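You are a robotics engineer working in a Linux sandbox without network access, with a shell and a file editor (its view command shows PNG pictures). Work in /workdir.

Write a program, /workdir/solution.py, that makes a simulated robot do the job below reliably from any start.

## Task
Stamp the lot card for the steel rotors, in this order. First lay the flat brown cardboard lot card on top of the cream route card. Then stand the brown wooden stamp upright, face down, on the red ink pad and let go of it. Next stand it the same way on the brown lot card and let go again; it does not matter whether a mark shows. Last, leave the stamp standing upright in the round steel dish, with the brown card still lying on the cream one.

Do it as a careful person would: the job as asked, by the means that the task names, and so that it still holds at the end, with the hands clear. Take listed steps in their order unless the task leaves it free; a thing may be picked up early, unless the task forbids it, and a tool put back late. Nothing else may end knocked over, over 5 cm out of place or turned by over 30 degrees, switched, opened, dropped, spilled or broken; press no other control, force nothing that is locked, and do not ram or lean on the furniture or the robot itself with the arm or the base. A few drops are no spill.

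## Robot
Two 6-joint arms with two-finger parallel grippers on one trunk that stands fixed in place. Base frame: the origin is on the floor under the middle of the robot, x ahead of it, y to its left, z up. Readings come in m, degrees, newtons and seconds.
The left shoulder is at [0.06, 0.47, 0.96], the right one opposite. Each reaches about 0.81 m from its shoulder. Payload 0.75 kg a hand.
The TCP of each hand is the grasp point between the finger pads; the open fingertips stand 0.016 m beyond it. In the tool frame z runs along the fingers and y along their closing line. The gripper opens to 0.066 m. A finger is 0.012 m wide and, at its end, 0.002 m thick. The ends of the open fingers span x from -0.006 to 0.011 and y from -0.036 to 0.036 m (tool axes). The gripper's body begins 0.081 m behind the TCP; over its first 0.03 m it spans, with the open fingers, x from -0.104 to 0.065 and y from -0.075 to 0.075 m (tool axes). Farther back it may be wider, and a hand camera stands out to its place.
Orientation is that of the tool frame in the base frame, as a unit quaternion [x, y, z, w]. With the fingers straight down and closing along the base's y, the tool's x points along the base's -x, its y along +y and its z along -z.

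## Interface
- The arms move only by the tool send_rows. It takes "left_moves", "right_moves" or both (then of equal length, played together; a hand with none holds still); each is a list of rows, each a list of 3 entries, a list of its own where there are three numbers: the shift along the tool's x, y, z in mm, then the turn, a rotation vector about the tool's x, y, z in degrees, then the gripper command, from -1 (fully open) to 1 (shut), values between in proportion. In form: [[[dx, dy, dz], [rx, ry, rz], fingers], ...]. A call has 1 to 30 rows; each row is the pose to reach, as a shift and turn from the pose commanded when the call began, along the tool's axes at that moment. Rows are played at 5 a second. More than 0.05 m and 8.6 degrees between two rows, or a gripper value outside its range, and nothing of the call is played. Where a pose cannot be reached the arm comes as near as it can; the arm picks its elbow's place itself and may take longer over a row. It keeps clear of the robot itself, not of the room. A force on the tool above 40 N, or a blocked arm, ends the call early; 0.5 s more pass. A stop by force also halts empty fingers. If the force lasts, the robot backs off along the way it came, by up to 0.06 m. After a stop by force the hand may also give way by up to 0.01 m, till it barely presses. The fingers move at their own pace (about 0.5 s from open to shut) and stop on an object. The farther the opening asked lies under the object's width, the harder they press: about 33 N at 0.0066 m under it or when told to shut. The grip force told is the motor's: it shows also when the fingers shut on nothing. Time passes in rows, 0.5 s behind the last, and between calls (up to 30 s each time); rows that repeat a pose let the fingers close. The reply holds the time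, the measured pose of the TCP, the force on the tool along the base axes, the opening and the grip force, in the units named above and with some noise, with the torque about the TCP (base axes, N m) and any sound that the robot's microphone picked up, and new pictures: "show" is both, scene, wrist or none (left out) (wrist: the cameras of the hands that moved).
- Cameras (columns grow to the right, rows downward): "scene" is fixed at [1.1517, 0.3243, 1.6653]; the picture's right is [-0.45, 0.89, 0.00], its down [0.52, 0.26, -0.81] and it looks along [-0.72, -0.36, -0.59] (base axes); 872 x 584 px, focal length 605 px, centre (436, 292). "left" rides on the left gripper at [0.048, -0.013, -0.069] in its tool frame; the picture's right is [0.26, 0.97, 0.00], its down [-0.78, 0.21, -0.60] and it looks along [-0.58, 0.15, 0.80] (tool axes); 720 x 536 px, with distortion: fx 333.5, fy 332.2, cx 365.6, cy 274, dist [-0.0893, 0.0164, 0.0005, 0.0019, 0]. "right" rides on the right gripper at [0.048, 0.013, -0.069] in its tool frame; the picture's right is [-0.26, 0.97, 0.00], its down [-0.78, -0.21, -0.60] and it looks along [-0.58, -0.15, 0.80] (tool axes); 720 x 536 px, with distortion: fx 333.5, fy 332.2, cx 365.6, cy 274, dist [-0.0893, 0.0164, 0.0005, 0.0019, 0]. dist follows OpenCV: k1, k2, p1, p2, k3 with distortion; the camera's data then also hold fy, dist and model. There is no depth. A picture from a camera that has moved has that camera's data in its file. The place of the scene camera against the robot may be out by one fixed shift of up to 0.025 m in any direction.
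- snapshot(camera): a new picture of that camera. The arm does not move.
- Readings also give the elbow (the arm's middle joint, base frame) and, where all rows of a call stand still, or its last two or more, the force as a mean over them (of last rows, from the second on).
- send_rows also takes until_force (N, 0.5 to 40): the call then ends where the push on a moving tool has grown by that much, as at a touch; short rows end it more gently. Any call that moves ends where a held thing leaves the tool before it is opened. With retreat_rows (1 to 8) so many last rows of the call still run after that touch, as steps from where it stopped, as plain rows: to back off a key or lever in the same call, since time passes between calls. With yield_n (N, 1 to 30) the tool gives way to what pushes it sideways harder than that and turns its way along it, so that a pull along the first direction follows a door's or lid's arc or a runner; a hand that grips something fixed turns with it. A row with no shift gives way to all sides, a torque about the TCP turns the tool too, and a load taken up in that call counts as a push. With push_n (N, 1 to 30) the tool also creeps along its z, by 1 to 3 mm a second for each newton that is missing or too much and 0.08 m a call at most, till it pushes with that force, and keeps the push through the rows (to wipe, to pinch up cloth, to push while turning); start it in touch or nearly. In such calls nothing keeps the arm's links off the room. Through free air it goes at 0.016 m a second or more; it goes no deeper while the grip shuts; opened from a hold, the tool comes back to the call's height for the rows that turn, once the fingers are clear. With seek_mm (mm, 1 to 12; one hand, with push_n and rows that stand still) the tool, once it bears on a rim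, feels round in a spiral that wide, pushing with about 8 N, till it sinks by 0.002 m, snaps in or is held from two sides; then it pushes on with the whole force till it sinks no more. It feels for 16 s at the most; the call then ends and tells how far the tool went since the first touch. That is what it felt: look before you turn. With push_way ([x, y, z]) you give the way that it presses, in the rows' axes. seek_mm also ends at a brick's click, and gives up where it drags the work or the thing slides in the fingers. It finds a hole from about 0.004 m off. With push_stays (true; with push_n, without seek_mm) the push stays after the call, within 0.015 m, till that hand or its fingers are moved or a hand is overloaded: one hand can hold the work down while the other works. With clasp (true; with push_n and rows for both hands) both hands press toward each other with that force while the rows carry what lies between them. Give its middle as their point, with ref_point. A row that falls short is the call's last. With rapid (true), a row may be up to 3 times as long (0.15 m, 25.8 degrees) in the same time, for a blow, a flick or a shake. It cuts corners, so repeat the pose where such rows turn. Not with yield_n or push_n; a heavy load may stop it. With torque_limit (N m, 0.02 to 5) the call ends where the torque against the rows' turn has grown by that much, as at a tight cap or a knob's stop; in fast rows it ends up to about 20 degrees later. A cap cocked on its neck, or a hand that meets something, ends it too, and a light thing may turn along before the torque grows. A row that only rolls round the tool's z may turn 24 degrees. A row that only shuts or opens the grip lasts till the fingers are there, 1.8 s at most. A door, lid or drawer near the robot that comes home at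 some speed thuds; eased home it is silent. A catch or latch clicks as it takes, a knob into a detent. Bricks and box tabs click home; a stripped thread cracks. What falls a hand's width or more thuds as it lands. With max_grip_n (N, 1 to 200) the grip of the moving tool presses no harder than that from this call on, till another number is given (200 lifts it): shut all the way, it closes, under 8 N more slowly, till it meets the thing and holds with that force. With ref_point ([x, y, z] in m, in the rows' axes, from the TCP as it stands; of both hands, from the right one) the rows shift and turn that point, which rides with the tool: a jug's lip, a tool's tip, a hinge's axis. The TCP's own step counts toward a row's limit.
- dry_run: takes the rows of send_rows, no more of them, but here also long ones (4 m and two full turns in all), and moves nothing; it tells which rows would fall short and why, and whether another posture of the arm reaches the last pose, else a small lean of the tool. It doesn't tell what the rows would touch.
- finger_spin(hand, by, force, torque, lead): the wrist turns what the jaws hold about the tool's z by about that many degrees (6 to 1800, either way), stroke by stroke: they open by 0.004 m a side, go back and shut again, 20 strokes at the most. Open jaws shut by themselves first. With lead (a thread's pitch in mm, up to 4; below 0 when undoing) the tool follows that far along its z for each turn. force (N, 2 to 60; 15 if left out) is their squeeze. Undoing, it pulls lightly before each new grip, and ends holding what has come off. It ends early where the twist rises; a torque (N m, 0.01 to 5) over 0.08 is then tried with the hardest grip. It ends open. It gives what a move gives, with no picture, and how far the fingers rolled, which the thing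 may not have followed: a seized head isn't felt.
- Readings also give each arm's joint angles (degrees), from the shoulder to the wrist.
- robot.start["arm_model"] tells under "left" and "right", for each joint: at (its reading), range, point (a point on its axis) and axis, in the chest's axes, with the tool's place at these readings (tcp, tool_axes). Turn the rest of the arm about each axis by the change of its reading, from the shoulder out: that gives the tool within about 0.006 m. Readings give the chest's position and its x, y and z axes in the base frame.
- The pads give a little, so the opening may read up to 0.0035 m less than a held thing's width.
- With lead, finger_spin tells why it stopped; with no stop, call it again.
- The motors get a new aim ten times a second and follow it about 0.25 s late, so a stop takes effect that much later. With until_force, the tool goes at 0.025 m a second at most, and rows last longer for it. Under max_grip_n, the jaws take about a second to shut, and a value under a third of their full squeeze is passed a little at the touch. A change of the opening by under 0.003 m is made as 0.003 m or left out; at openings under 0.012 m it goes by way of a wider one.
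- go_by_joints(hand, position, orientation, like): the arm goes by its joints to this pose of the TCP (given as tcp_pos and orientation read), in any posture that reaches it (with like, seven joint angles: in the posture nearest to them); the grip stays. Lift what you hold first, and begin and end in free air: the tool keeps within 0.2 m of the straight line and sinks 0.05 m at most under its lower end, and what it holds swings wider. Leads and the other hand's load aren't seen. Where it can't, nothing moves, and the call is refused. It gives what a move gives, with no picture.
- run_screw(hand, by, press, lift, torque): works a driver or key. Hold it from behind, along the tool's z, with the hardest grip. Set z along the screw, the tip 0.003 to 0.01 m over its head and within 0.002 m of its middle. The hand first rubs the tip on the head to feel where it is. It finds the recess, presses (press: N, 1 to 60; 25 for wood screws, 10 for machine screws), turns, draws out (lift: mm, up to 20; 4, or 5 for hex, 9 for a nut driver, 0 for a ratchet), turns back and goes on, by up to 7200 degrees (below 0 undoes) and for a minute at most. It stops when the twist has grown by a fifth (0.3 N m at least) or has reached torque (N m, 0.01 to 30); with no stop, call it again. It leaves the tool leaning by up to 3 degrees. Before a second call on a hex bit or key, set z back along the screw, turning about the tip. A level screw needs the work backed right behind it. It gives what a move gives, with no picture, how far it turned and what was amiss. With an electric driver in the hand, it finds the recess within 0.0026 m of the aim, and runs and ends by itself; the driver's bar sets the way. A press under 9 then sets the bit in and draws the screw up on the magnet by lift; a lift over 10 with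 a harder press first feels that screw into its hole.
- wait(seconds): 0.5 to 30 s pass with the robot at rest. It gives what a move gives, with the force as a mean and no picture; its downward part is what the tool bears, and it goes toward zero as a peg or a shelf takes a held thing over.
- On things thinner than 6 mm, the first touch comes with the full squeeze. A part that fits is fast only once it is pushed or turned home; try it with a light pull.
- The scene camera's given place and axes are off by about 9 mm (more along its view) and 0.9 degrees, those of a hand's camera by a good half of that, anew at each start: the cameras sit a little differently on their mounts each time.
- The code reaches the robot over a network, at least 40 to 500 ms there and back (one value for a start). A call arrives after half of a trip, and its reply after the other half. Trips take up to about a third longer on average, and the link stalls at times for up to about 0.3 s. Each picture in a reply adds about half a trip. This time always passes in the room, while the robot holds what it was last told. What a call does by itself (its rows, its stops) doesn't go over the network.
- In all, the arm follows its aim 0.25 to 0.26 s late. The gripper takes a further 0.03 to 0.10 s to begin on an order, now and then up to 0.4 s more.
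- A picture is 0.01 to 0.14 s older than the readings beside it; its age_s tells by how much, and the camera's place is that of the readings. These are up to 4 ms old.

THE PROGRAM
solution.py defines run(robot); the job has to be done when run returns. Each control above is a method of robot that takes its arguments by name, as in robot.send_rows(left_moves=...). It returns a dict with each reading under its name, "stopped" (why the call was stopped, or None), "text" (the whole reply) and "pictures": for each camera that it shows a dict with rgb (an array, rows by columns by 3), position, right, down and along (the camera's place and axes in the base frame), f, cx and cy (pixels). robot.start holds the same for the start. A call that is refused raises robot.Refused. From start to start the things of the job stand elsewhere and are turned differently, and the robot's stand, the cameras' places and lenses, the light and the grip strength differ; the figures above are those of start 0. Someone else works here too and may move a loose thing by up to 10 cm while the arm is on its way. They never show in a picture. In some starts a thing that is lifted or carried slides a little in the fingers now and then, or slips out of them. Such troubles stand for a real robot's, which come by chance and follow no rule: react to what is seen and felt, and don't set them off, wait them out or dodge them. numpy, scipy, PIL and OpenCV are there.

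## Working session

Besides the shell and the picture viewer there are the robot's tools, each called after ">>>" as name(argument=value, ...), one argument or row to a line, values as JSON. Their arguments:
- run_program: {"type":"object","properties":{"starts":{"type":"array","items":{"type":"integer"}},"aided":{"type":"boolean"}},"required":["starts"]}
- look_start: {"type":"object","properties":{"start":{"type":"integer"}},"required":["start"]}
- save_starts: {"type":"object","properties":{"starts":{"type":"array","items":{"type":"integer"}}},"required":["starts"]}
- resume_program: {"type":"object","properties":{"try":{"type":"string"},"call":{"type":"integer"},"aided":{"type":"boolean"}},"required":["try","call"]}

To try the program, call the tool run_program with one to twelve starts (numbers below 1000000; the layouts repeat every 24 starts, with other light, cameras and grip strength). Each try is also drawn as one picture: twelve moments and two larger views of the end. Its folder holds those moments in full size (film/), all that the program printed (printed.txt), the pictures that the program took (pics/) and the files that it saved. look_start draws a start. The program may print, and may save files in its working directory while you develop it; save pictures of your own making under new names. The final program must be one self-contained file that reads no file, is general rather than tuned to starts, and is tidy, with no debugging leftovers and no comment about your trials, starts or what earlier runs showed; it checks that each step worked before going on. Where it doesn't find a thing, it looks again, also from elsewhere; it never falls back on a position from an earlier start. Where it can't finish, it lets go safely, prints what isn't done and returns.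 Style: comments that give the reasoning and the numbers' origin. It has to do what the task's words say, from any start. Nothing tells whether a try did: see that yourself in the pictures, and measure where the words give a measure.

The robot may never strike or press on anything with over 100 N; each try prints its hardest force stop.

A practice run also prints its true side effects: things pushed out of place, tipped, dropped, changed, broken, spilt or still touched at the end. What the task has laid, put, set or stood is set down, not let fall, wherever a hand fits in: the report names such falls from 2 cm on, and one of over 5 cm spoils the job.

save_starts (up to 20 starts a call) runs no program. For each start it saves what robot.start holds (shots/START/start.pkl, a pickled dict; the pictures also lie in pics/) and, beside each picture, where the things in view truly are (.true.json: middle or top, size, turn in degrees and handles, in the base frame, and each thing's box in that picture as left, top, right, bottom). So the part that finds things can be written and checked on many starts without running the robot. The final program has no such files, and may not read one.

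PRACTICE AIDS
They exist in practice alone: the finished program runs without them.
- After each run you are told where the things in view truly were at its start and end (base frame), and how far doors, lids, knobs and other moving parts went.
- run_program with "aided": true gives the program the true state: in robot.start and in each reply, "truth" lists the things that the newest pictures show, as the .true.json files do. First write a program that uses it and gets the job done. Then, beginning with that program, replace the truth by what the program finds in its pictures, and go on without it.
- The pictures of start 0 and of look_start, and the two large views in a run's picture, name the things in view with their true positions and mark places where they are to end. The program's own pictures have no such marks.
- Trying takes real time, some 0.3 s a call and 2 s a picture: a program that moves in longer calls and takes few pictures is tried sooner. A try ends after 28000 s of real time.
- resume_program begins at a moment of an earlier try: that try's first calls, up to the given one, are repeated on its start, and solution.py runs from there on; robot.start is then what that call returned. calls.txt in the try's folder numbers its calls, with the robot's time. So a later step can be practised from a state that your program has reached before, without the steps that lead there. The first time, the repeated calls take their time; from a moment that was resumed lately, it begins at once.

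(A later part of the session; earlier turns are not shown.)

View /workdir/pics/m0.png

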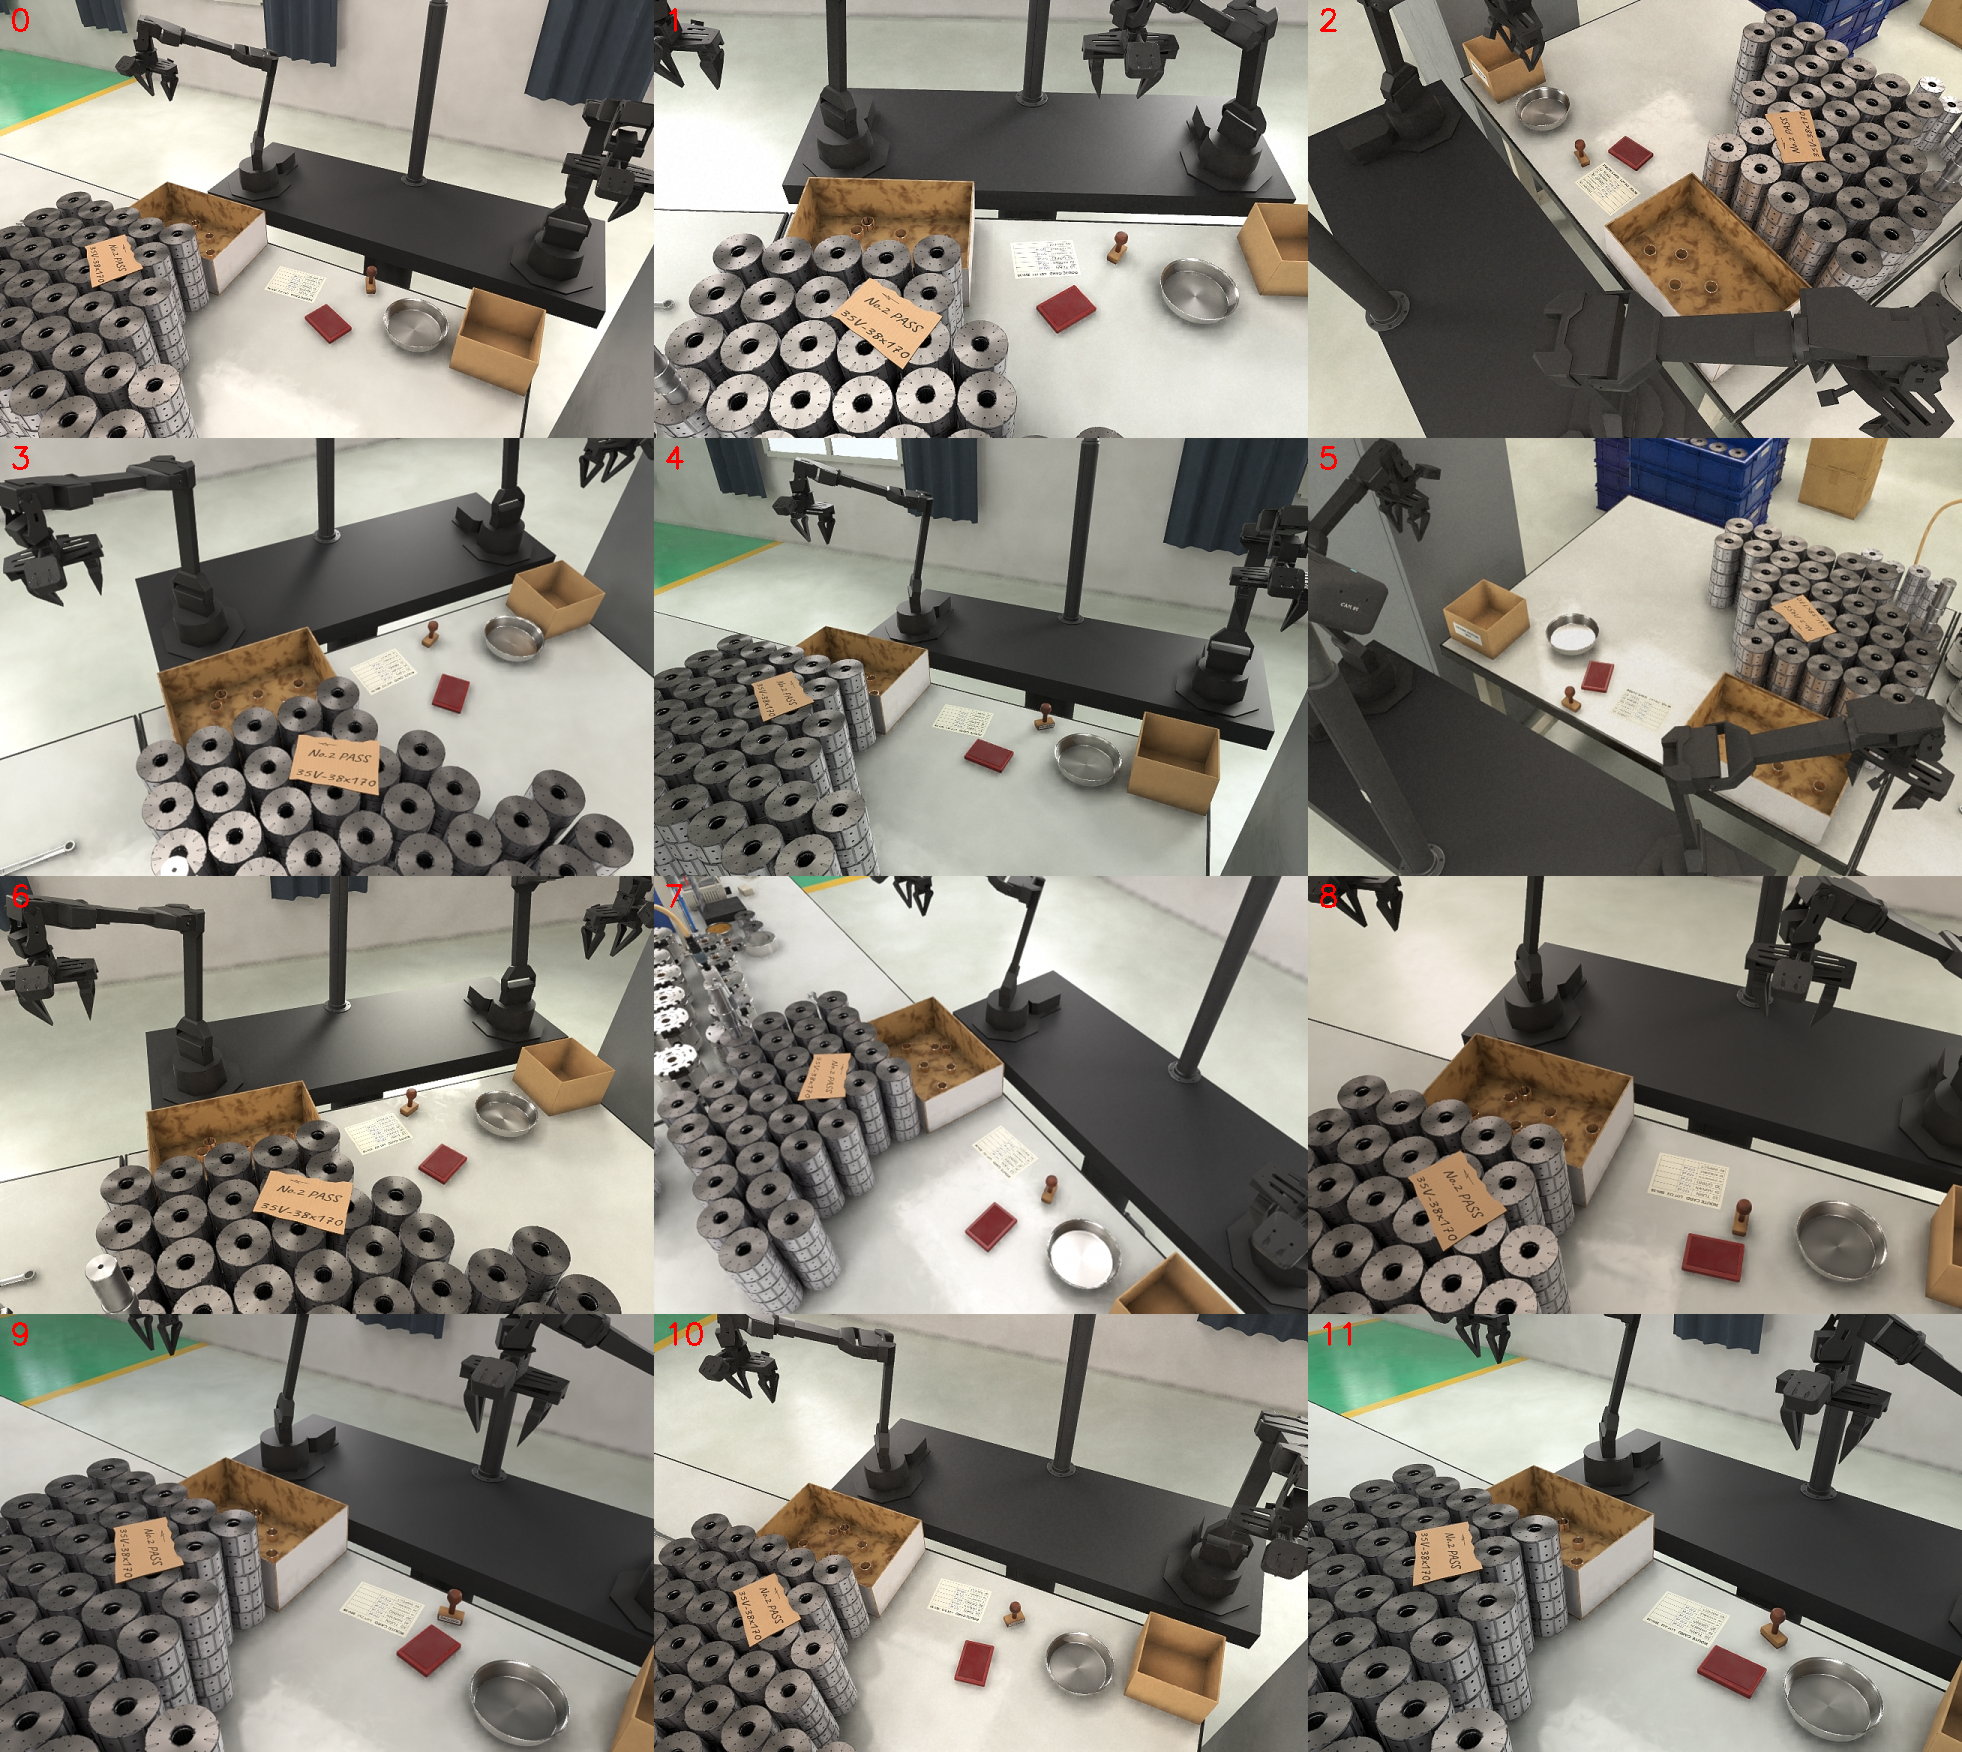

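View /workdir/pics/m1.png

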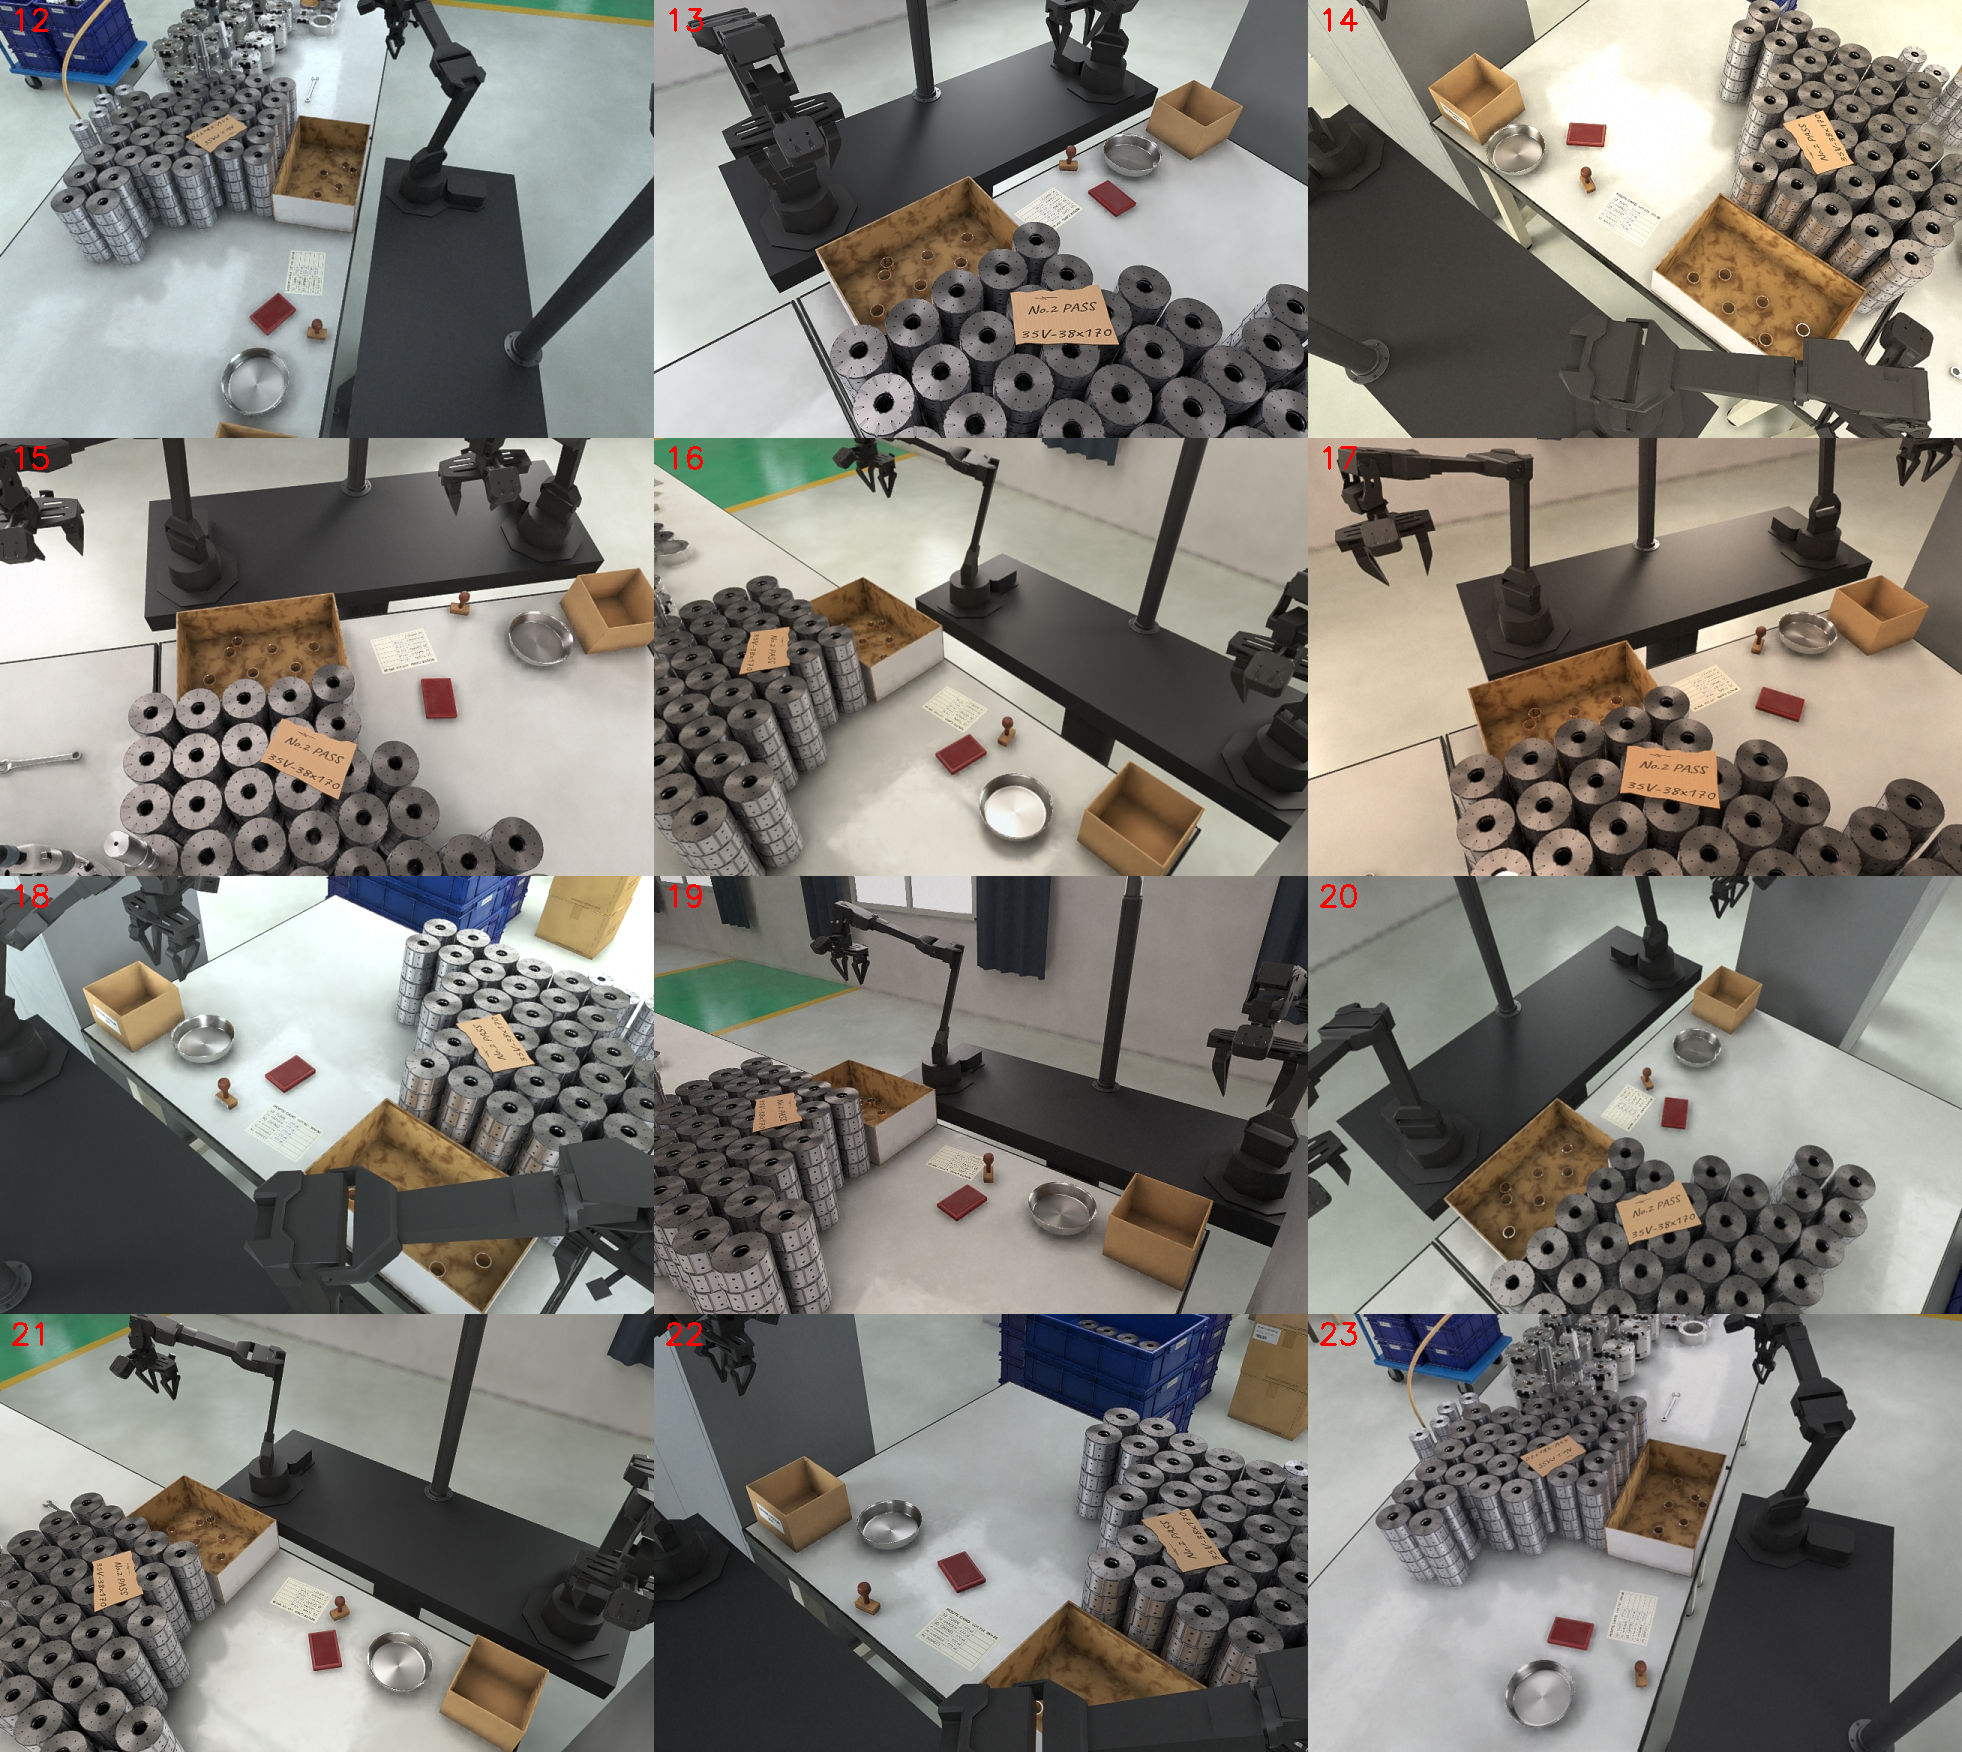

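```bash
cd /workdir; cat > ortho.py <<'E'
import json,pickle,numpy as np,cv2
def truth(s):
    T={}
    for c in ['scene','left','right']:
        for t in json.load(open(f'shots/{s}/pics/000_{c}.true.json'))['things']:
            T.setdefault(t['name'],t)
    return T
def proj(p,P):
    d=P-p['position']
    x=d@p['right'];y=d@p['down'];z=d@p['along']
    x=x/z;y=y/z
    if 'dist' in p:
        k1,k2,p1,p2,k3=p['dist'];r2=x*x+y*y
        g=1+k1*r2+k2*r2*r2+k3*r2**3
        x,y=x*g+2*p1*x*y+p2*(r2+2*x*x),y*g+p1*(r2+2*y*y)+2*p2*x*y
    return np.stack([p['f']*x+p['cx'],p.get('fy',p['f'])*y+p['cy']],-1)
def ortho(p,c,z,half,res):
    n=int(2*half/res)
    r,k=np.mgrid[0:n,0:n]
    P=np.stack([c[0]+half-r*res,c[1]+half-k*res,np.full(r.shape,z)],-1)
    uv=proj(p,P).astype(np.float32)
    return cv2.remap(p['rgb'],uv[...,0],uv[...,1],cv2.INTER_CUBIC)
if __name__=='__main__':
    ims=[]
    for s in [1,8,3,15]:
        st=pickle.load(open(f'shots/{s}/start.pkl','rb'));T=truth(s)
        im=ortho(st['pictures']['scene'],T['lot card']['centre'],1.02,0.2,0.0005)
        for g in range(0,800,100):
            cv2.line(im,(g,0),(g,799),(0,255,0),1);cv2.line(im,(0,g),(799,g),(0,255,0),1)
        ims.append(im)
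    cv2.imwrite('pics/o.png',np.vstack([np.hstack(ims[:2]),np.hstack(ims[2:])])[...,::-1])
E
python3 ortho.py
```

```text
(no output)
```

View /workdir/pics/o.png

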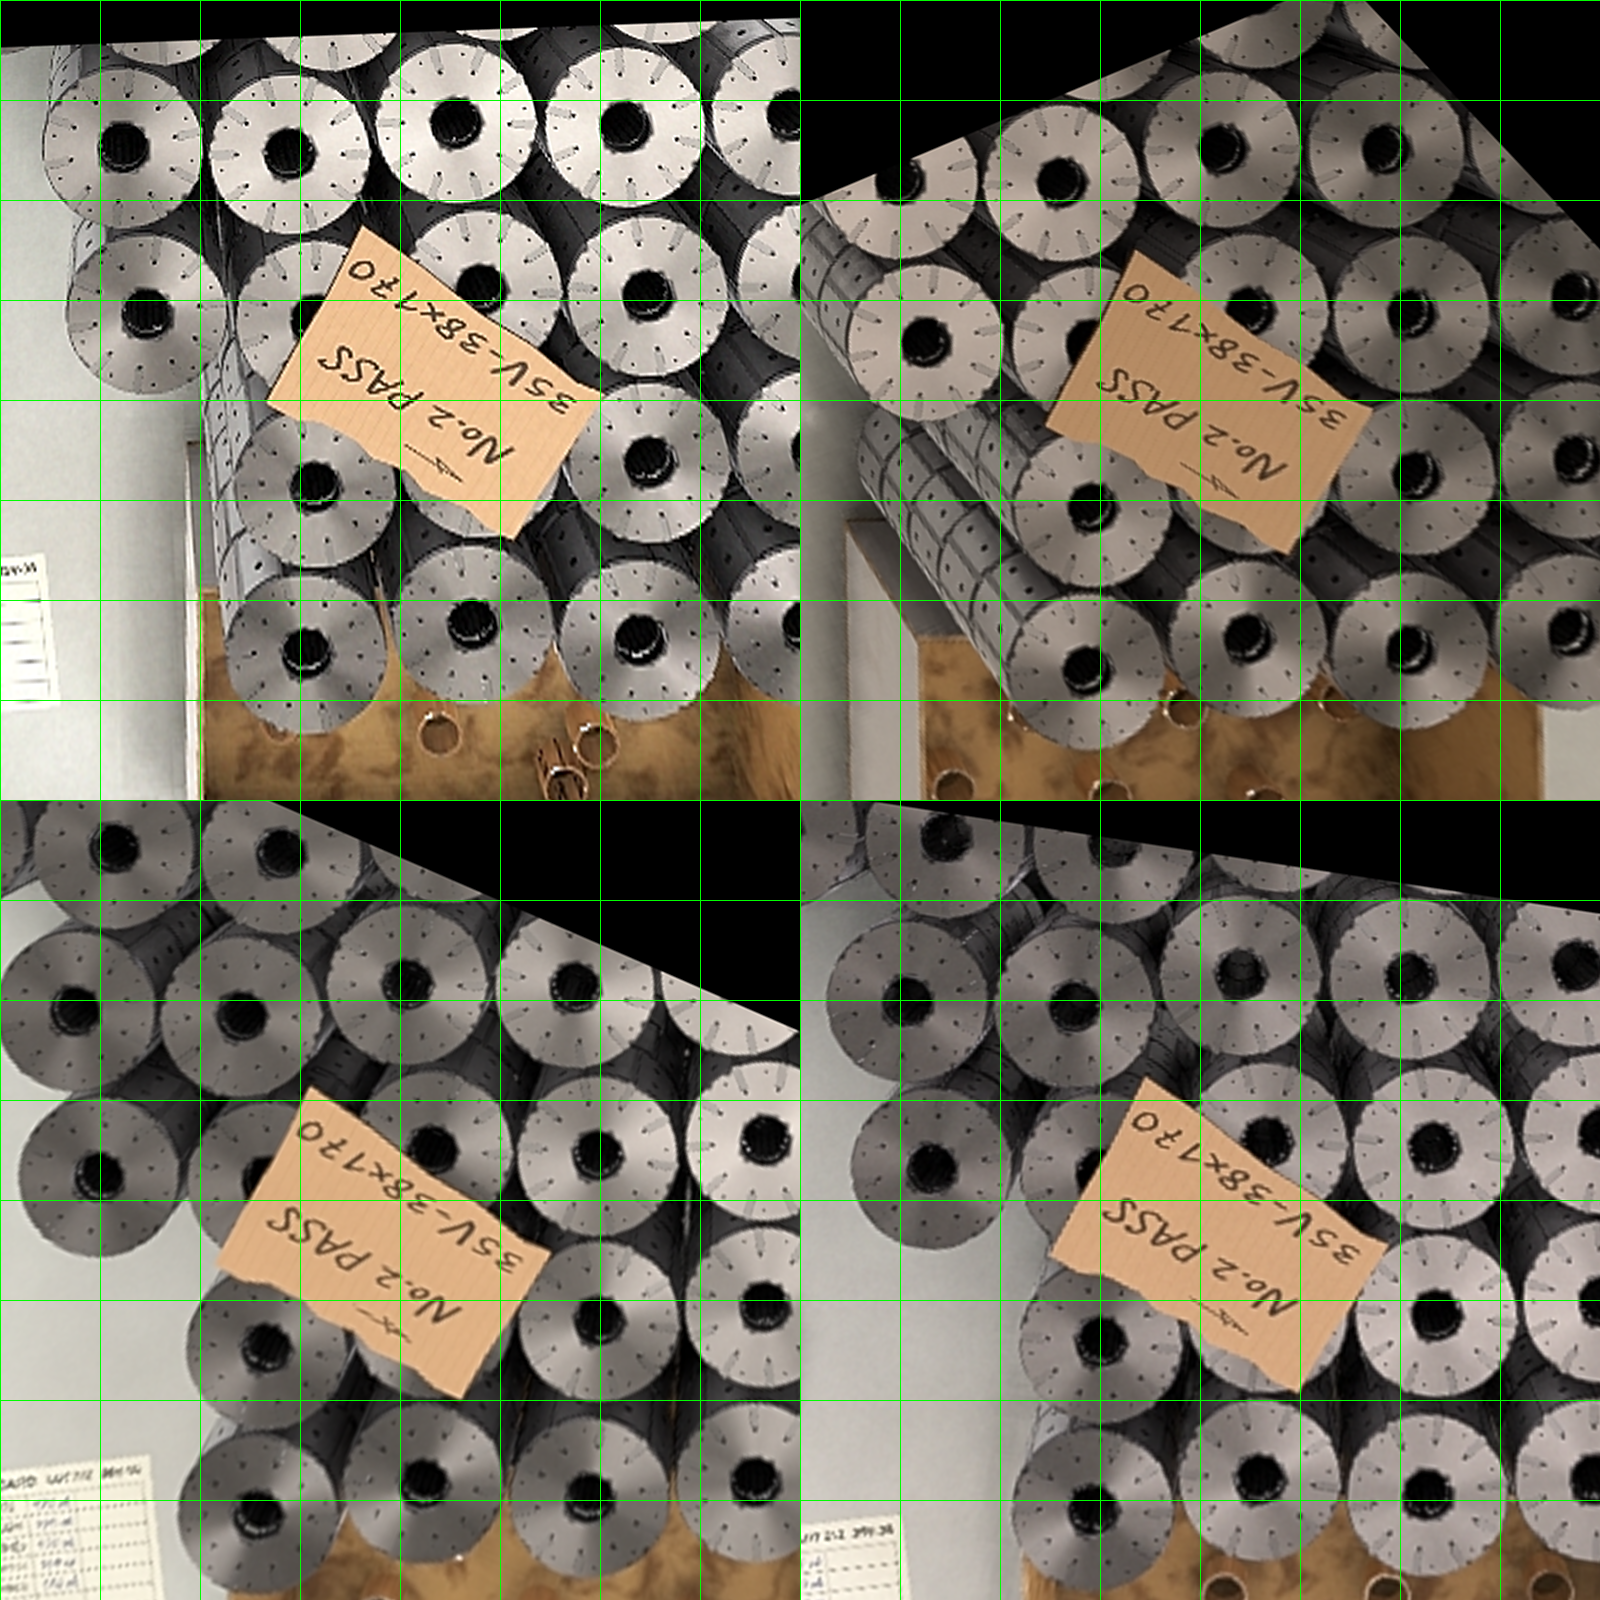

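```bash
cd /workdir; cat > meas.py <<'E'
from ortho import *
from scipy.optimize import least_squares
ims=[]
for s,z in [(15,0.8),(12,0.8),(15,0.9),(12,0.9)]:
    st=pickle.load(open(f'shots/{s}/start.pkl','rb'));T=truth(s)
    im=ortho(st['pictures']['scene'],[0.35,0.0],z,0.5,0.00125)
    for g in range(0,800,80):
        cv2.line(im,(g,0),(g,799),(0,255,0),1);cv2.line(im,(0,g),(799,g),(0,255,0),1)
        cv2.putText(im,'%.2f'%(0.85-g*0.00125),(2,g-2),0,0.45,(255,0,0),1)
        cv2.putText(im,'%.2f'%(0.5-g*0.00125),(g+2,12),0,0.45,(255,0,0),1)
    ims.append(im)
cv2.imwrite('pics/o.png',np.vstack([np.hstack(ims[:2]),np.hstack(ims[2:])])[...,::-1])
E
python3 meas.py
python3 - <<'E'
import cv2,json,numpy as np
out=[]
for s in [1,8,9,11,22,32]:
    T={t['name']:t for t in json.load(open(f'/workdir/shots/{s}/pics/000_scene.true.json'))['things']}
    b=T['inspection stamp']['box'];cx,cy=(b[0]+b[2])//2,(b[1]+b[3])//2
    im=cv2.imread(f'/workdir/shots/{s}/pics/000_scene.png')[cy-35:cy+35,cx-35:cx+35]
    out.append(cv2.resize(im,(420,420),interpolation=cv2.INTER_CUBIC))
cv2.imwrite('/workdir/pics/st.png',np.vstack([np.hstack(out[:3]),np.hstack(out[3:])]))
E
```

```text
(no output)
```

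View /workdir/pics/o.png

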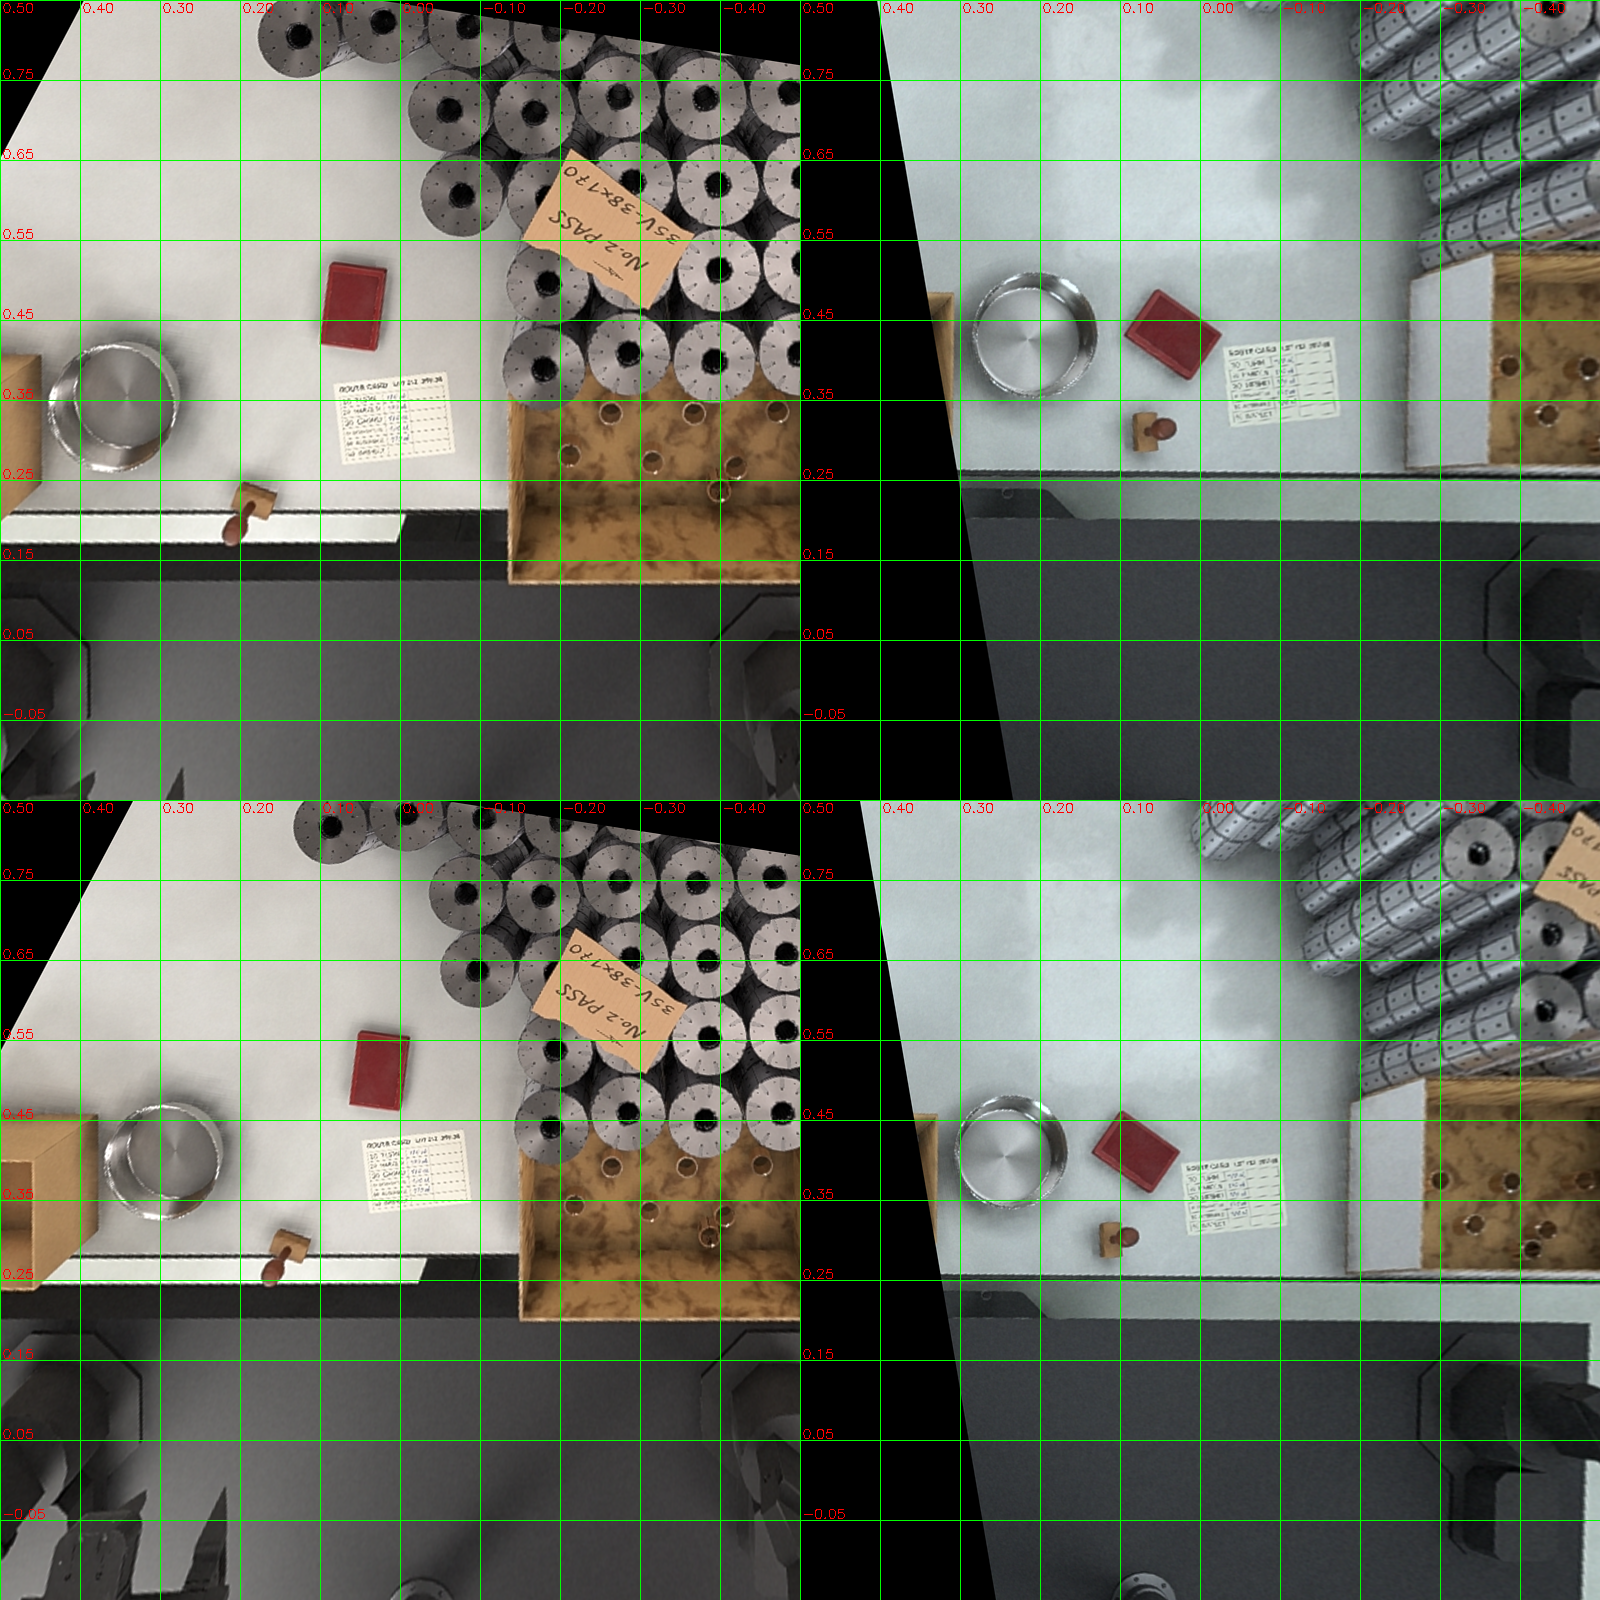

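View /workdir/pics/st.png

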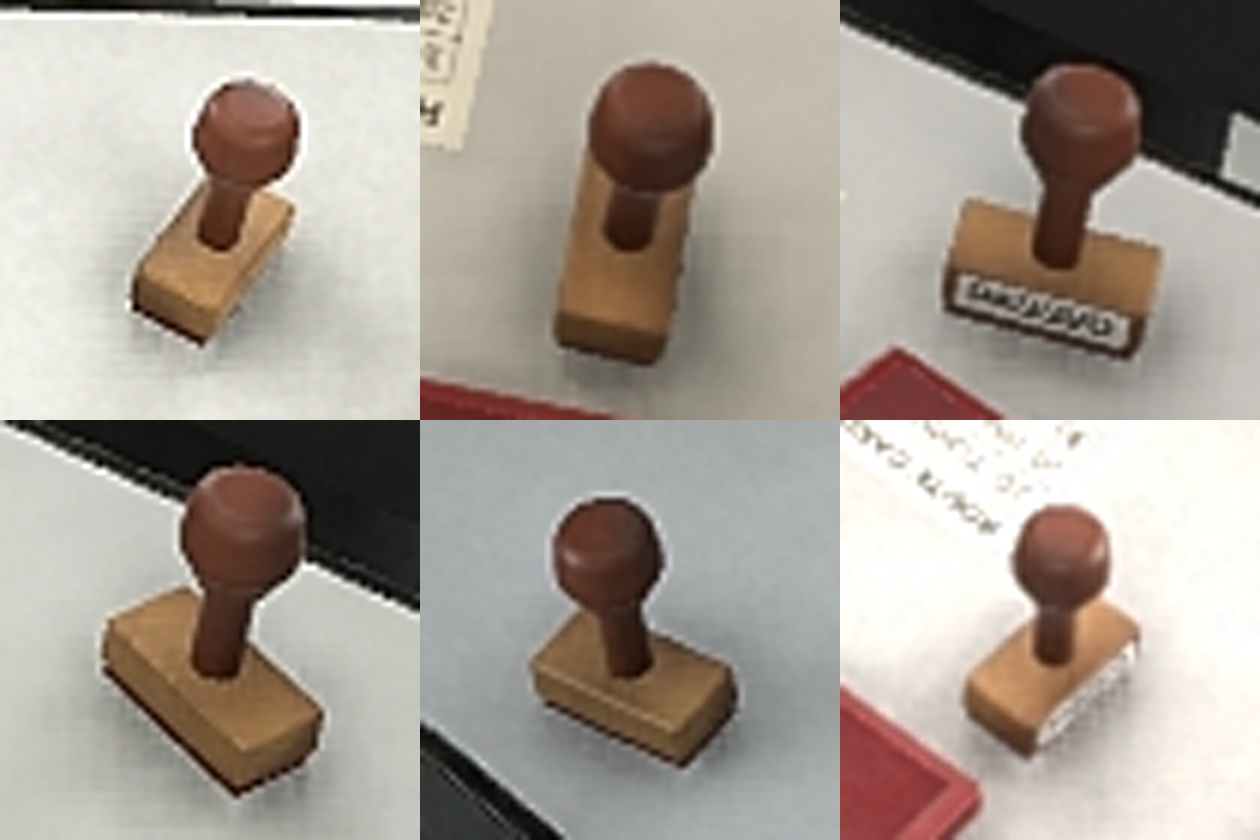

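```bash
cd /workdir; cat > xlib.py <<'E'
import numpy as np, pickle
from scipy.spatial.transform import Rotation as Rot
np.set_printoptions(precision=4,suppress=True)
def frame(h,p,r=0):
    h,p,r=np.radians([h,p,r])
    z=np.array([np.cos(p)*np.cos(h),np.cos(p)*np.sin(h),-np.sin(p)])
    y=np.array([-np.sin(h),np.cos(h),0]);x=np.cross(y,z)
    return np.stack([x*np.cos(r)+y*np.sin(r),y*np.cos(r)-x*np.sin(r),z],1)
class X:
    def __init__(s,robot):
        s.r=robot;s.last=robot.start;s.g={'left':-1,'right':-1};s.log=[];s.T={}
        s.take(robot.start,'start')
    def take(s,r,tag):
        s.last=r;s.log.append((tag,r))
        for t in r.get('truth',[]) or []:
            s.T[t['name']]=t
        return r
    def pose(s,h):
        return np.array(s.last[h+'_tcp_pos']),Rot.from_quat(s.last[h+'_orientation']).as_matrix()
    def rep(s,h,tag):
        r=s.last
        print(tag,'t',r['time'],'p',r[h+'_tcp_pos'],'F',r[h+'_ft_force'],'T',r[h+'_torque'],'w',r[h+'_gripper_width'],r[h+'_finger_force'],'q',r[h+'_joint angles'],'stop',r['stopped'])
    def move(s,h,p=None,R=None,g=None,step=0.03,astep=7,hold=0,tag='',d=None,**kw):
        p0,R0=s.pose(h)
        if d is not None:p=p0+np.array(d)
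        p=p0 if p is None else np.array(p);R=R0 if R is None else R
        if g is not None:s.g[h]=g
        dp=R0.T@(p-p0);dr=Rot.from_matrix(R0.T@R).as_rotvec(degrees=True)
        n=int(max(1,np.ceil(np.linalg.norm(dp)/step),np.ceil(np.linalg.norm(dr)/astep)))
        n=min(n,30-hold)
        rows=[[list(dp*1000*k/n),list(dr*k/n),s.g[h]] for k in list(range(1,n+1))+[n]*hold]
        s.take(s.r.send_rows(**{h+'_moves':rows},**kw),tag)
        p1,R1=s.pose(h)
        s.rep(h,tag);print('    err mm',(p1-p)*1000,'deg',Rot.from_matrix(R1@R.T).as_rotvec(degrees=True))
        return s.last
    def snap(s,c,tag=''):
        return s.take(s.r.snapshot(camera=c),tag)
    def save(s):
        pickle.dump(s.log,open('log.pkl','wb'))
E
cat > mk.sh <<'E'
#!/bin/bash
cat xlib.py $1 > solution.py
E
chmod +x mk.sh
cat > e1.py <<'E'
def run(robot):
    x=X(robot);h='right'
    c=np.array(x.T['lot card']['centre'])
    try:
        x.move(h,[0.35,c[1],1.2],frame(0,90),tag='a')
        x.move(h,c+[-0.2,0,0.15],frame(0,85),tag='b',show='both')
        print(x.last['text'])
        x.move(h,c+[-0.2,0,0.15],frame(0,85),tag='b2',g=1,hold=3,show='wrist')
        x.move(h,c+[-0.12,0,0.10],frame(0,70),tag='c',g=-1,show='wrist')
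        x.move(h,c+[0.0,0,0.06],frame(0,52),tag='d',g=0,show='both')
        x.move(h,c+[0.0,0,0.04],frame(0,52),tag='d2',g=0,hold=2)
        x.move(h,c+[0.0,0,-0.01],frame(0,52),tag='touch',g=0,step=0.004,until_force=4,show='both')
        print(x.last['text'])
        x.take(robot.wait(seconds=0.5),'w');x.rep(h,'w')
        x.move(h,d=[0,0,-0.003],tag='press',hold=2)
        for k in range(4):
            x.move(h,d=[-0.03,0,0],step=0.006,tag='drag',show='both')
            print(x.T['lot card'])
        x.move(h,d=[-0.02,0,0.06],tag='up',show='both')
        print(x.T['lot card'])
    finally:
        x.save()
E
./mk.sh e1.py
```

```text
(no output)
```

>>> run_program(
  starts=[0],
  aided=true,
)

```text
start 0: the program ran to its end; ended at 28 s after 14 calls; force stops 0; side effects: none; picture: runs/003_start0/film.png
truly, at the start (base frame, m): lot card middle [0.709, -0.404, 1.02], turned -90.0 degrees; route card middle [0.4, -0.135, 0.8], turned -84.0 degrees; inspection stamp middle [0.324, 0.05, 0.835], turned -155.0 degrees; ink pad middle [0.489, 0.005, 0.807], turned -115.0 degrees; dish top [0.42, 0.2, 0.814], turned -1.0 degrees; shipping box middle [0.4, 0.38, 0.855], turned -90.0 degrees; scored bush middle [0.325, -0.532, 0.814], turned -90.0 degrees; bronze bush middle [0.353, -0.552, 0.814], turned -90.0 degrees; large rotor middle [0.582, -0.672, 0.997], turned -85.0 degrees; bronze bush middle [0.42, -0.602, 0.814], turned -90.0 degrees; right parts cupboard door middle [0.329, 0.818, 0.92], turned to 0.0 degrees (shut 0.0, open 105.0); large rotor middle [0.586, -0.589, 0.997], turned -72.0 degrees; large rotor middle [0.582, -0.672, 0.953], turned -81.0 degrees; open carton middle [0.41, -0.472, 0.861], turned -90.0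 degrees
truly, at the end (base frame, m): lot card middle [0.64, -0.406, 1.02], turned -83.0 degrees; route card middle [0.4, -0.135, 0.8], turned -84.0 degrees; inspection stamp middle [0.324, 0.05, 0.835], turned -155.0 degrees; ink pad middle [0.489, 0.005, 0.807], turned -115.0 degrees; dish top [0.42, 0.2, 0.814], turned -1.0 degrees; large rotor middle [0.587, -0.424, 0.997], turned -60.0 degrees; large rotor middle [0.572, -0.342, 0.997], turned -57.0 degrees; large rotor middle [0.655, -0.346, 0.997], turned -60.0 degrees; large rotor middle [0.67, -0.428, 0.997], turned -86.0 degrees; large rotor middle [0.579, -0.506, 0.997], turned -82.0 degrees; large rotor middle [0.587, -0.423, 0.953], turned -89.0 degrees; large rotor middle [0.572, -0.341, 0.953], turned -86.0 degrees; large rotor middle [0.654, -0.346, 0.953], turned -55.0 degrees; large rotor middle [0.667, -0.511, 0.997], turned -60.0 degrees; large rotor middle [0.58, -0.506, 0.953], turned -72.0 degrees; large rotor middle [0.572, -0.342, 0.909], turned -76.0 degrees
truly, parts that move: right parts cupboard door turns from 0 (shut) to 105 (open) degrees: 0 at the start, 0 to 0 on the way, 0 at the end
finger_force: 0.0
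right_joint angles: [7.1, 40.4, 0.0, 40.1, -5.2, 62.3, 8.0]
right_elbow: [0.2979, -0.4399, 1.15]
right joints allow a turn about the tool's z of: [160.0, -180.0]
chest position: [-0.0001, 0.0, 0.9599]
chest axes: [[1.0, 0.0, 0.0], [0.0, 1.0, 0.0], [0.0, 0.0, 1.0]]
stopped in row 3 (right hand): the force on the tool changed by as much as was asked; the commanded pose now lies on the row's line, as far along as the tool got
w t 15.6 p [0.7131, -0.4048, 1.0415] F [2.7, 0.6, -2.0] T [0.02, -0.14, 0.0] w 0.0328 0.1 q [7.1, 40.4, 0.0, 40.1, -5.2, 62.3, 8.0] stop None
press t 17.0 p [0.7132, -0.4047, 1.0386] F [24.3, 3.6, 7.1] T [0.02, 0.41, 0.02] w 0.0328 0.0 q [7.1, 40.3, 0.0, 40.7, -5.2, 61.8, 8.0] stop None
    err mm [0.1 0.1 0.1] deg [ 0.0001  0.1085 -0.0003]
drag t 19.0 p [0.6847, -0.407, 1.0355] F [26.5, 3.0, 6.3] T [0.01, 0.35, -0.04] w 0.0328 0.0 q [7.3, 31.5, 0.0, 56.6, -6.1, 54.9, 9.5] stop None
    err mm [ 1.5 -2.3 -3.1] deg [-0.0351 -0.1091 -0.2534]
{'name': 'lot card', 'centre': [0.683, -0.406, 1.02], 'size': [0.166, 0.155, 0.003], 'yaw': -88.0, 'tilt': 0, 'foot_top_z': [1.018, 1.022]}
drag t 21.3 p [0.655, -0.4071, 1.0361] F [23.1, 2.9, 5.3] T [0.02, 0.39, -0.04] w 0.0328 0.0 q [7.8, 24.5, 0.0, 68.2, -6.8, 50.5, 10.6] stop None
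    err mm [ 0.3 -0.1  0.6] deg [ 0.0003  0.1085 -0.0005]
{'name': 'lot card', 'centre': [0.663, -0.406, 1.02], 'size': [0.166, 0.155, 0.003], 'yaw': -86.0, 'tilt': 0, 'foot_top_z': [1.018, 1.021]}
drag t 23.6 p [0.6251, -0.4069, 1.0363] F [20.5, 1.7, 3.8] T [0.04, 0.39, -0.05] w 0.0328 0.0 q [8.3, 18.2, 0.0, 77.8, -7.6, 47.3, 11.8] stop None
    err mm [0.1 0.2 0.2] deg [-0.036   0.1457  0.1083]
{'name': 'lot card', 'centre': [0.647, -0.406, 1.02], 'size': [0.166, 0.155, 0.003], 'yaw': -84.0, 'tilt': 0, 'foot_top_z': [1.018, 1.022]}
drag t 25.9 p [0.5942, -0.4071, 1.0361] F [18.1, 1.4, 3.8] T [0.02, 0.4, -0.01] w 0.0328 0.0 q [8.9, 12.2, 0.0, 86.6, -8.4, 44.6, 13.2] stop None
    err mm [-0.9 -0.2 -0.2] deg [-0.0007 -0.1452  0.0002]
{'name': 'lot card', 'centre': [0.64, -0.406, 1.02], 'size': [0.166, 0.155, 0.003], 'yaw': -83.0, 'tilt': 0, 'foot_top_z': [1.018, 1.021]}
up t 27.6 p [0.5726, -0.408, 1.0912] F [0.2, -0.5, -7.7] T [0.01, -0.3, 0.01] w 0.0328 0.1 q [9.3, 7.3, 0.0, 82.6, -7.9, 53.7, 12.3] stop None
    err mm [-1.6 -0.9 -4.9] deg [-0.1793  0.2538 -0.1827]
{'name': 'lot card', 'centre': [0.64, -0.406, 1.02], 'size': [0.166, 0.155, 0.003], 'yaw': -83.0, 'tilt': 0, 'foot_top_z': [1.018, 1.021]}
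```

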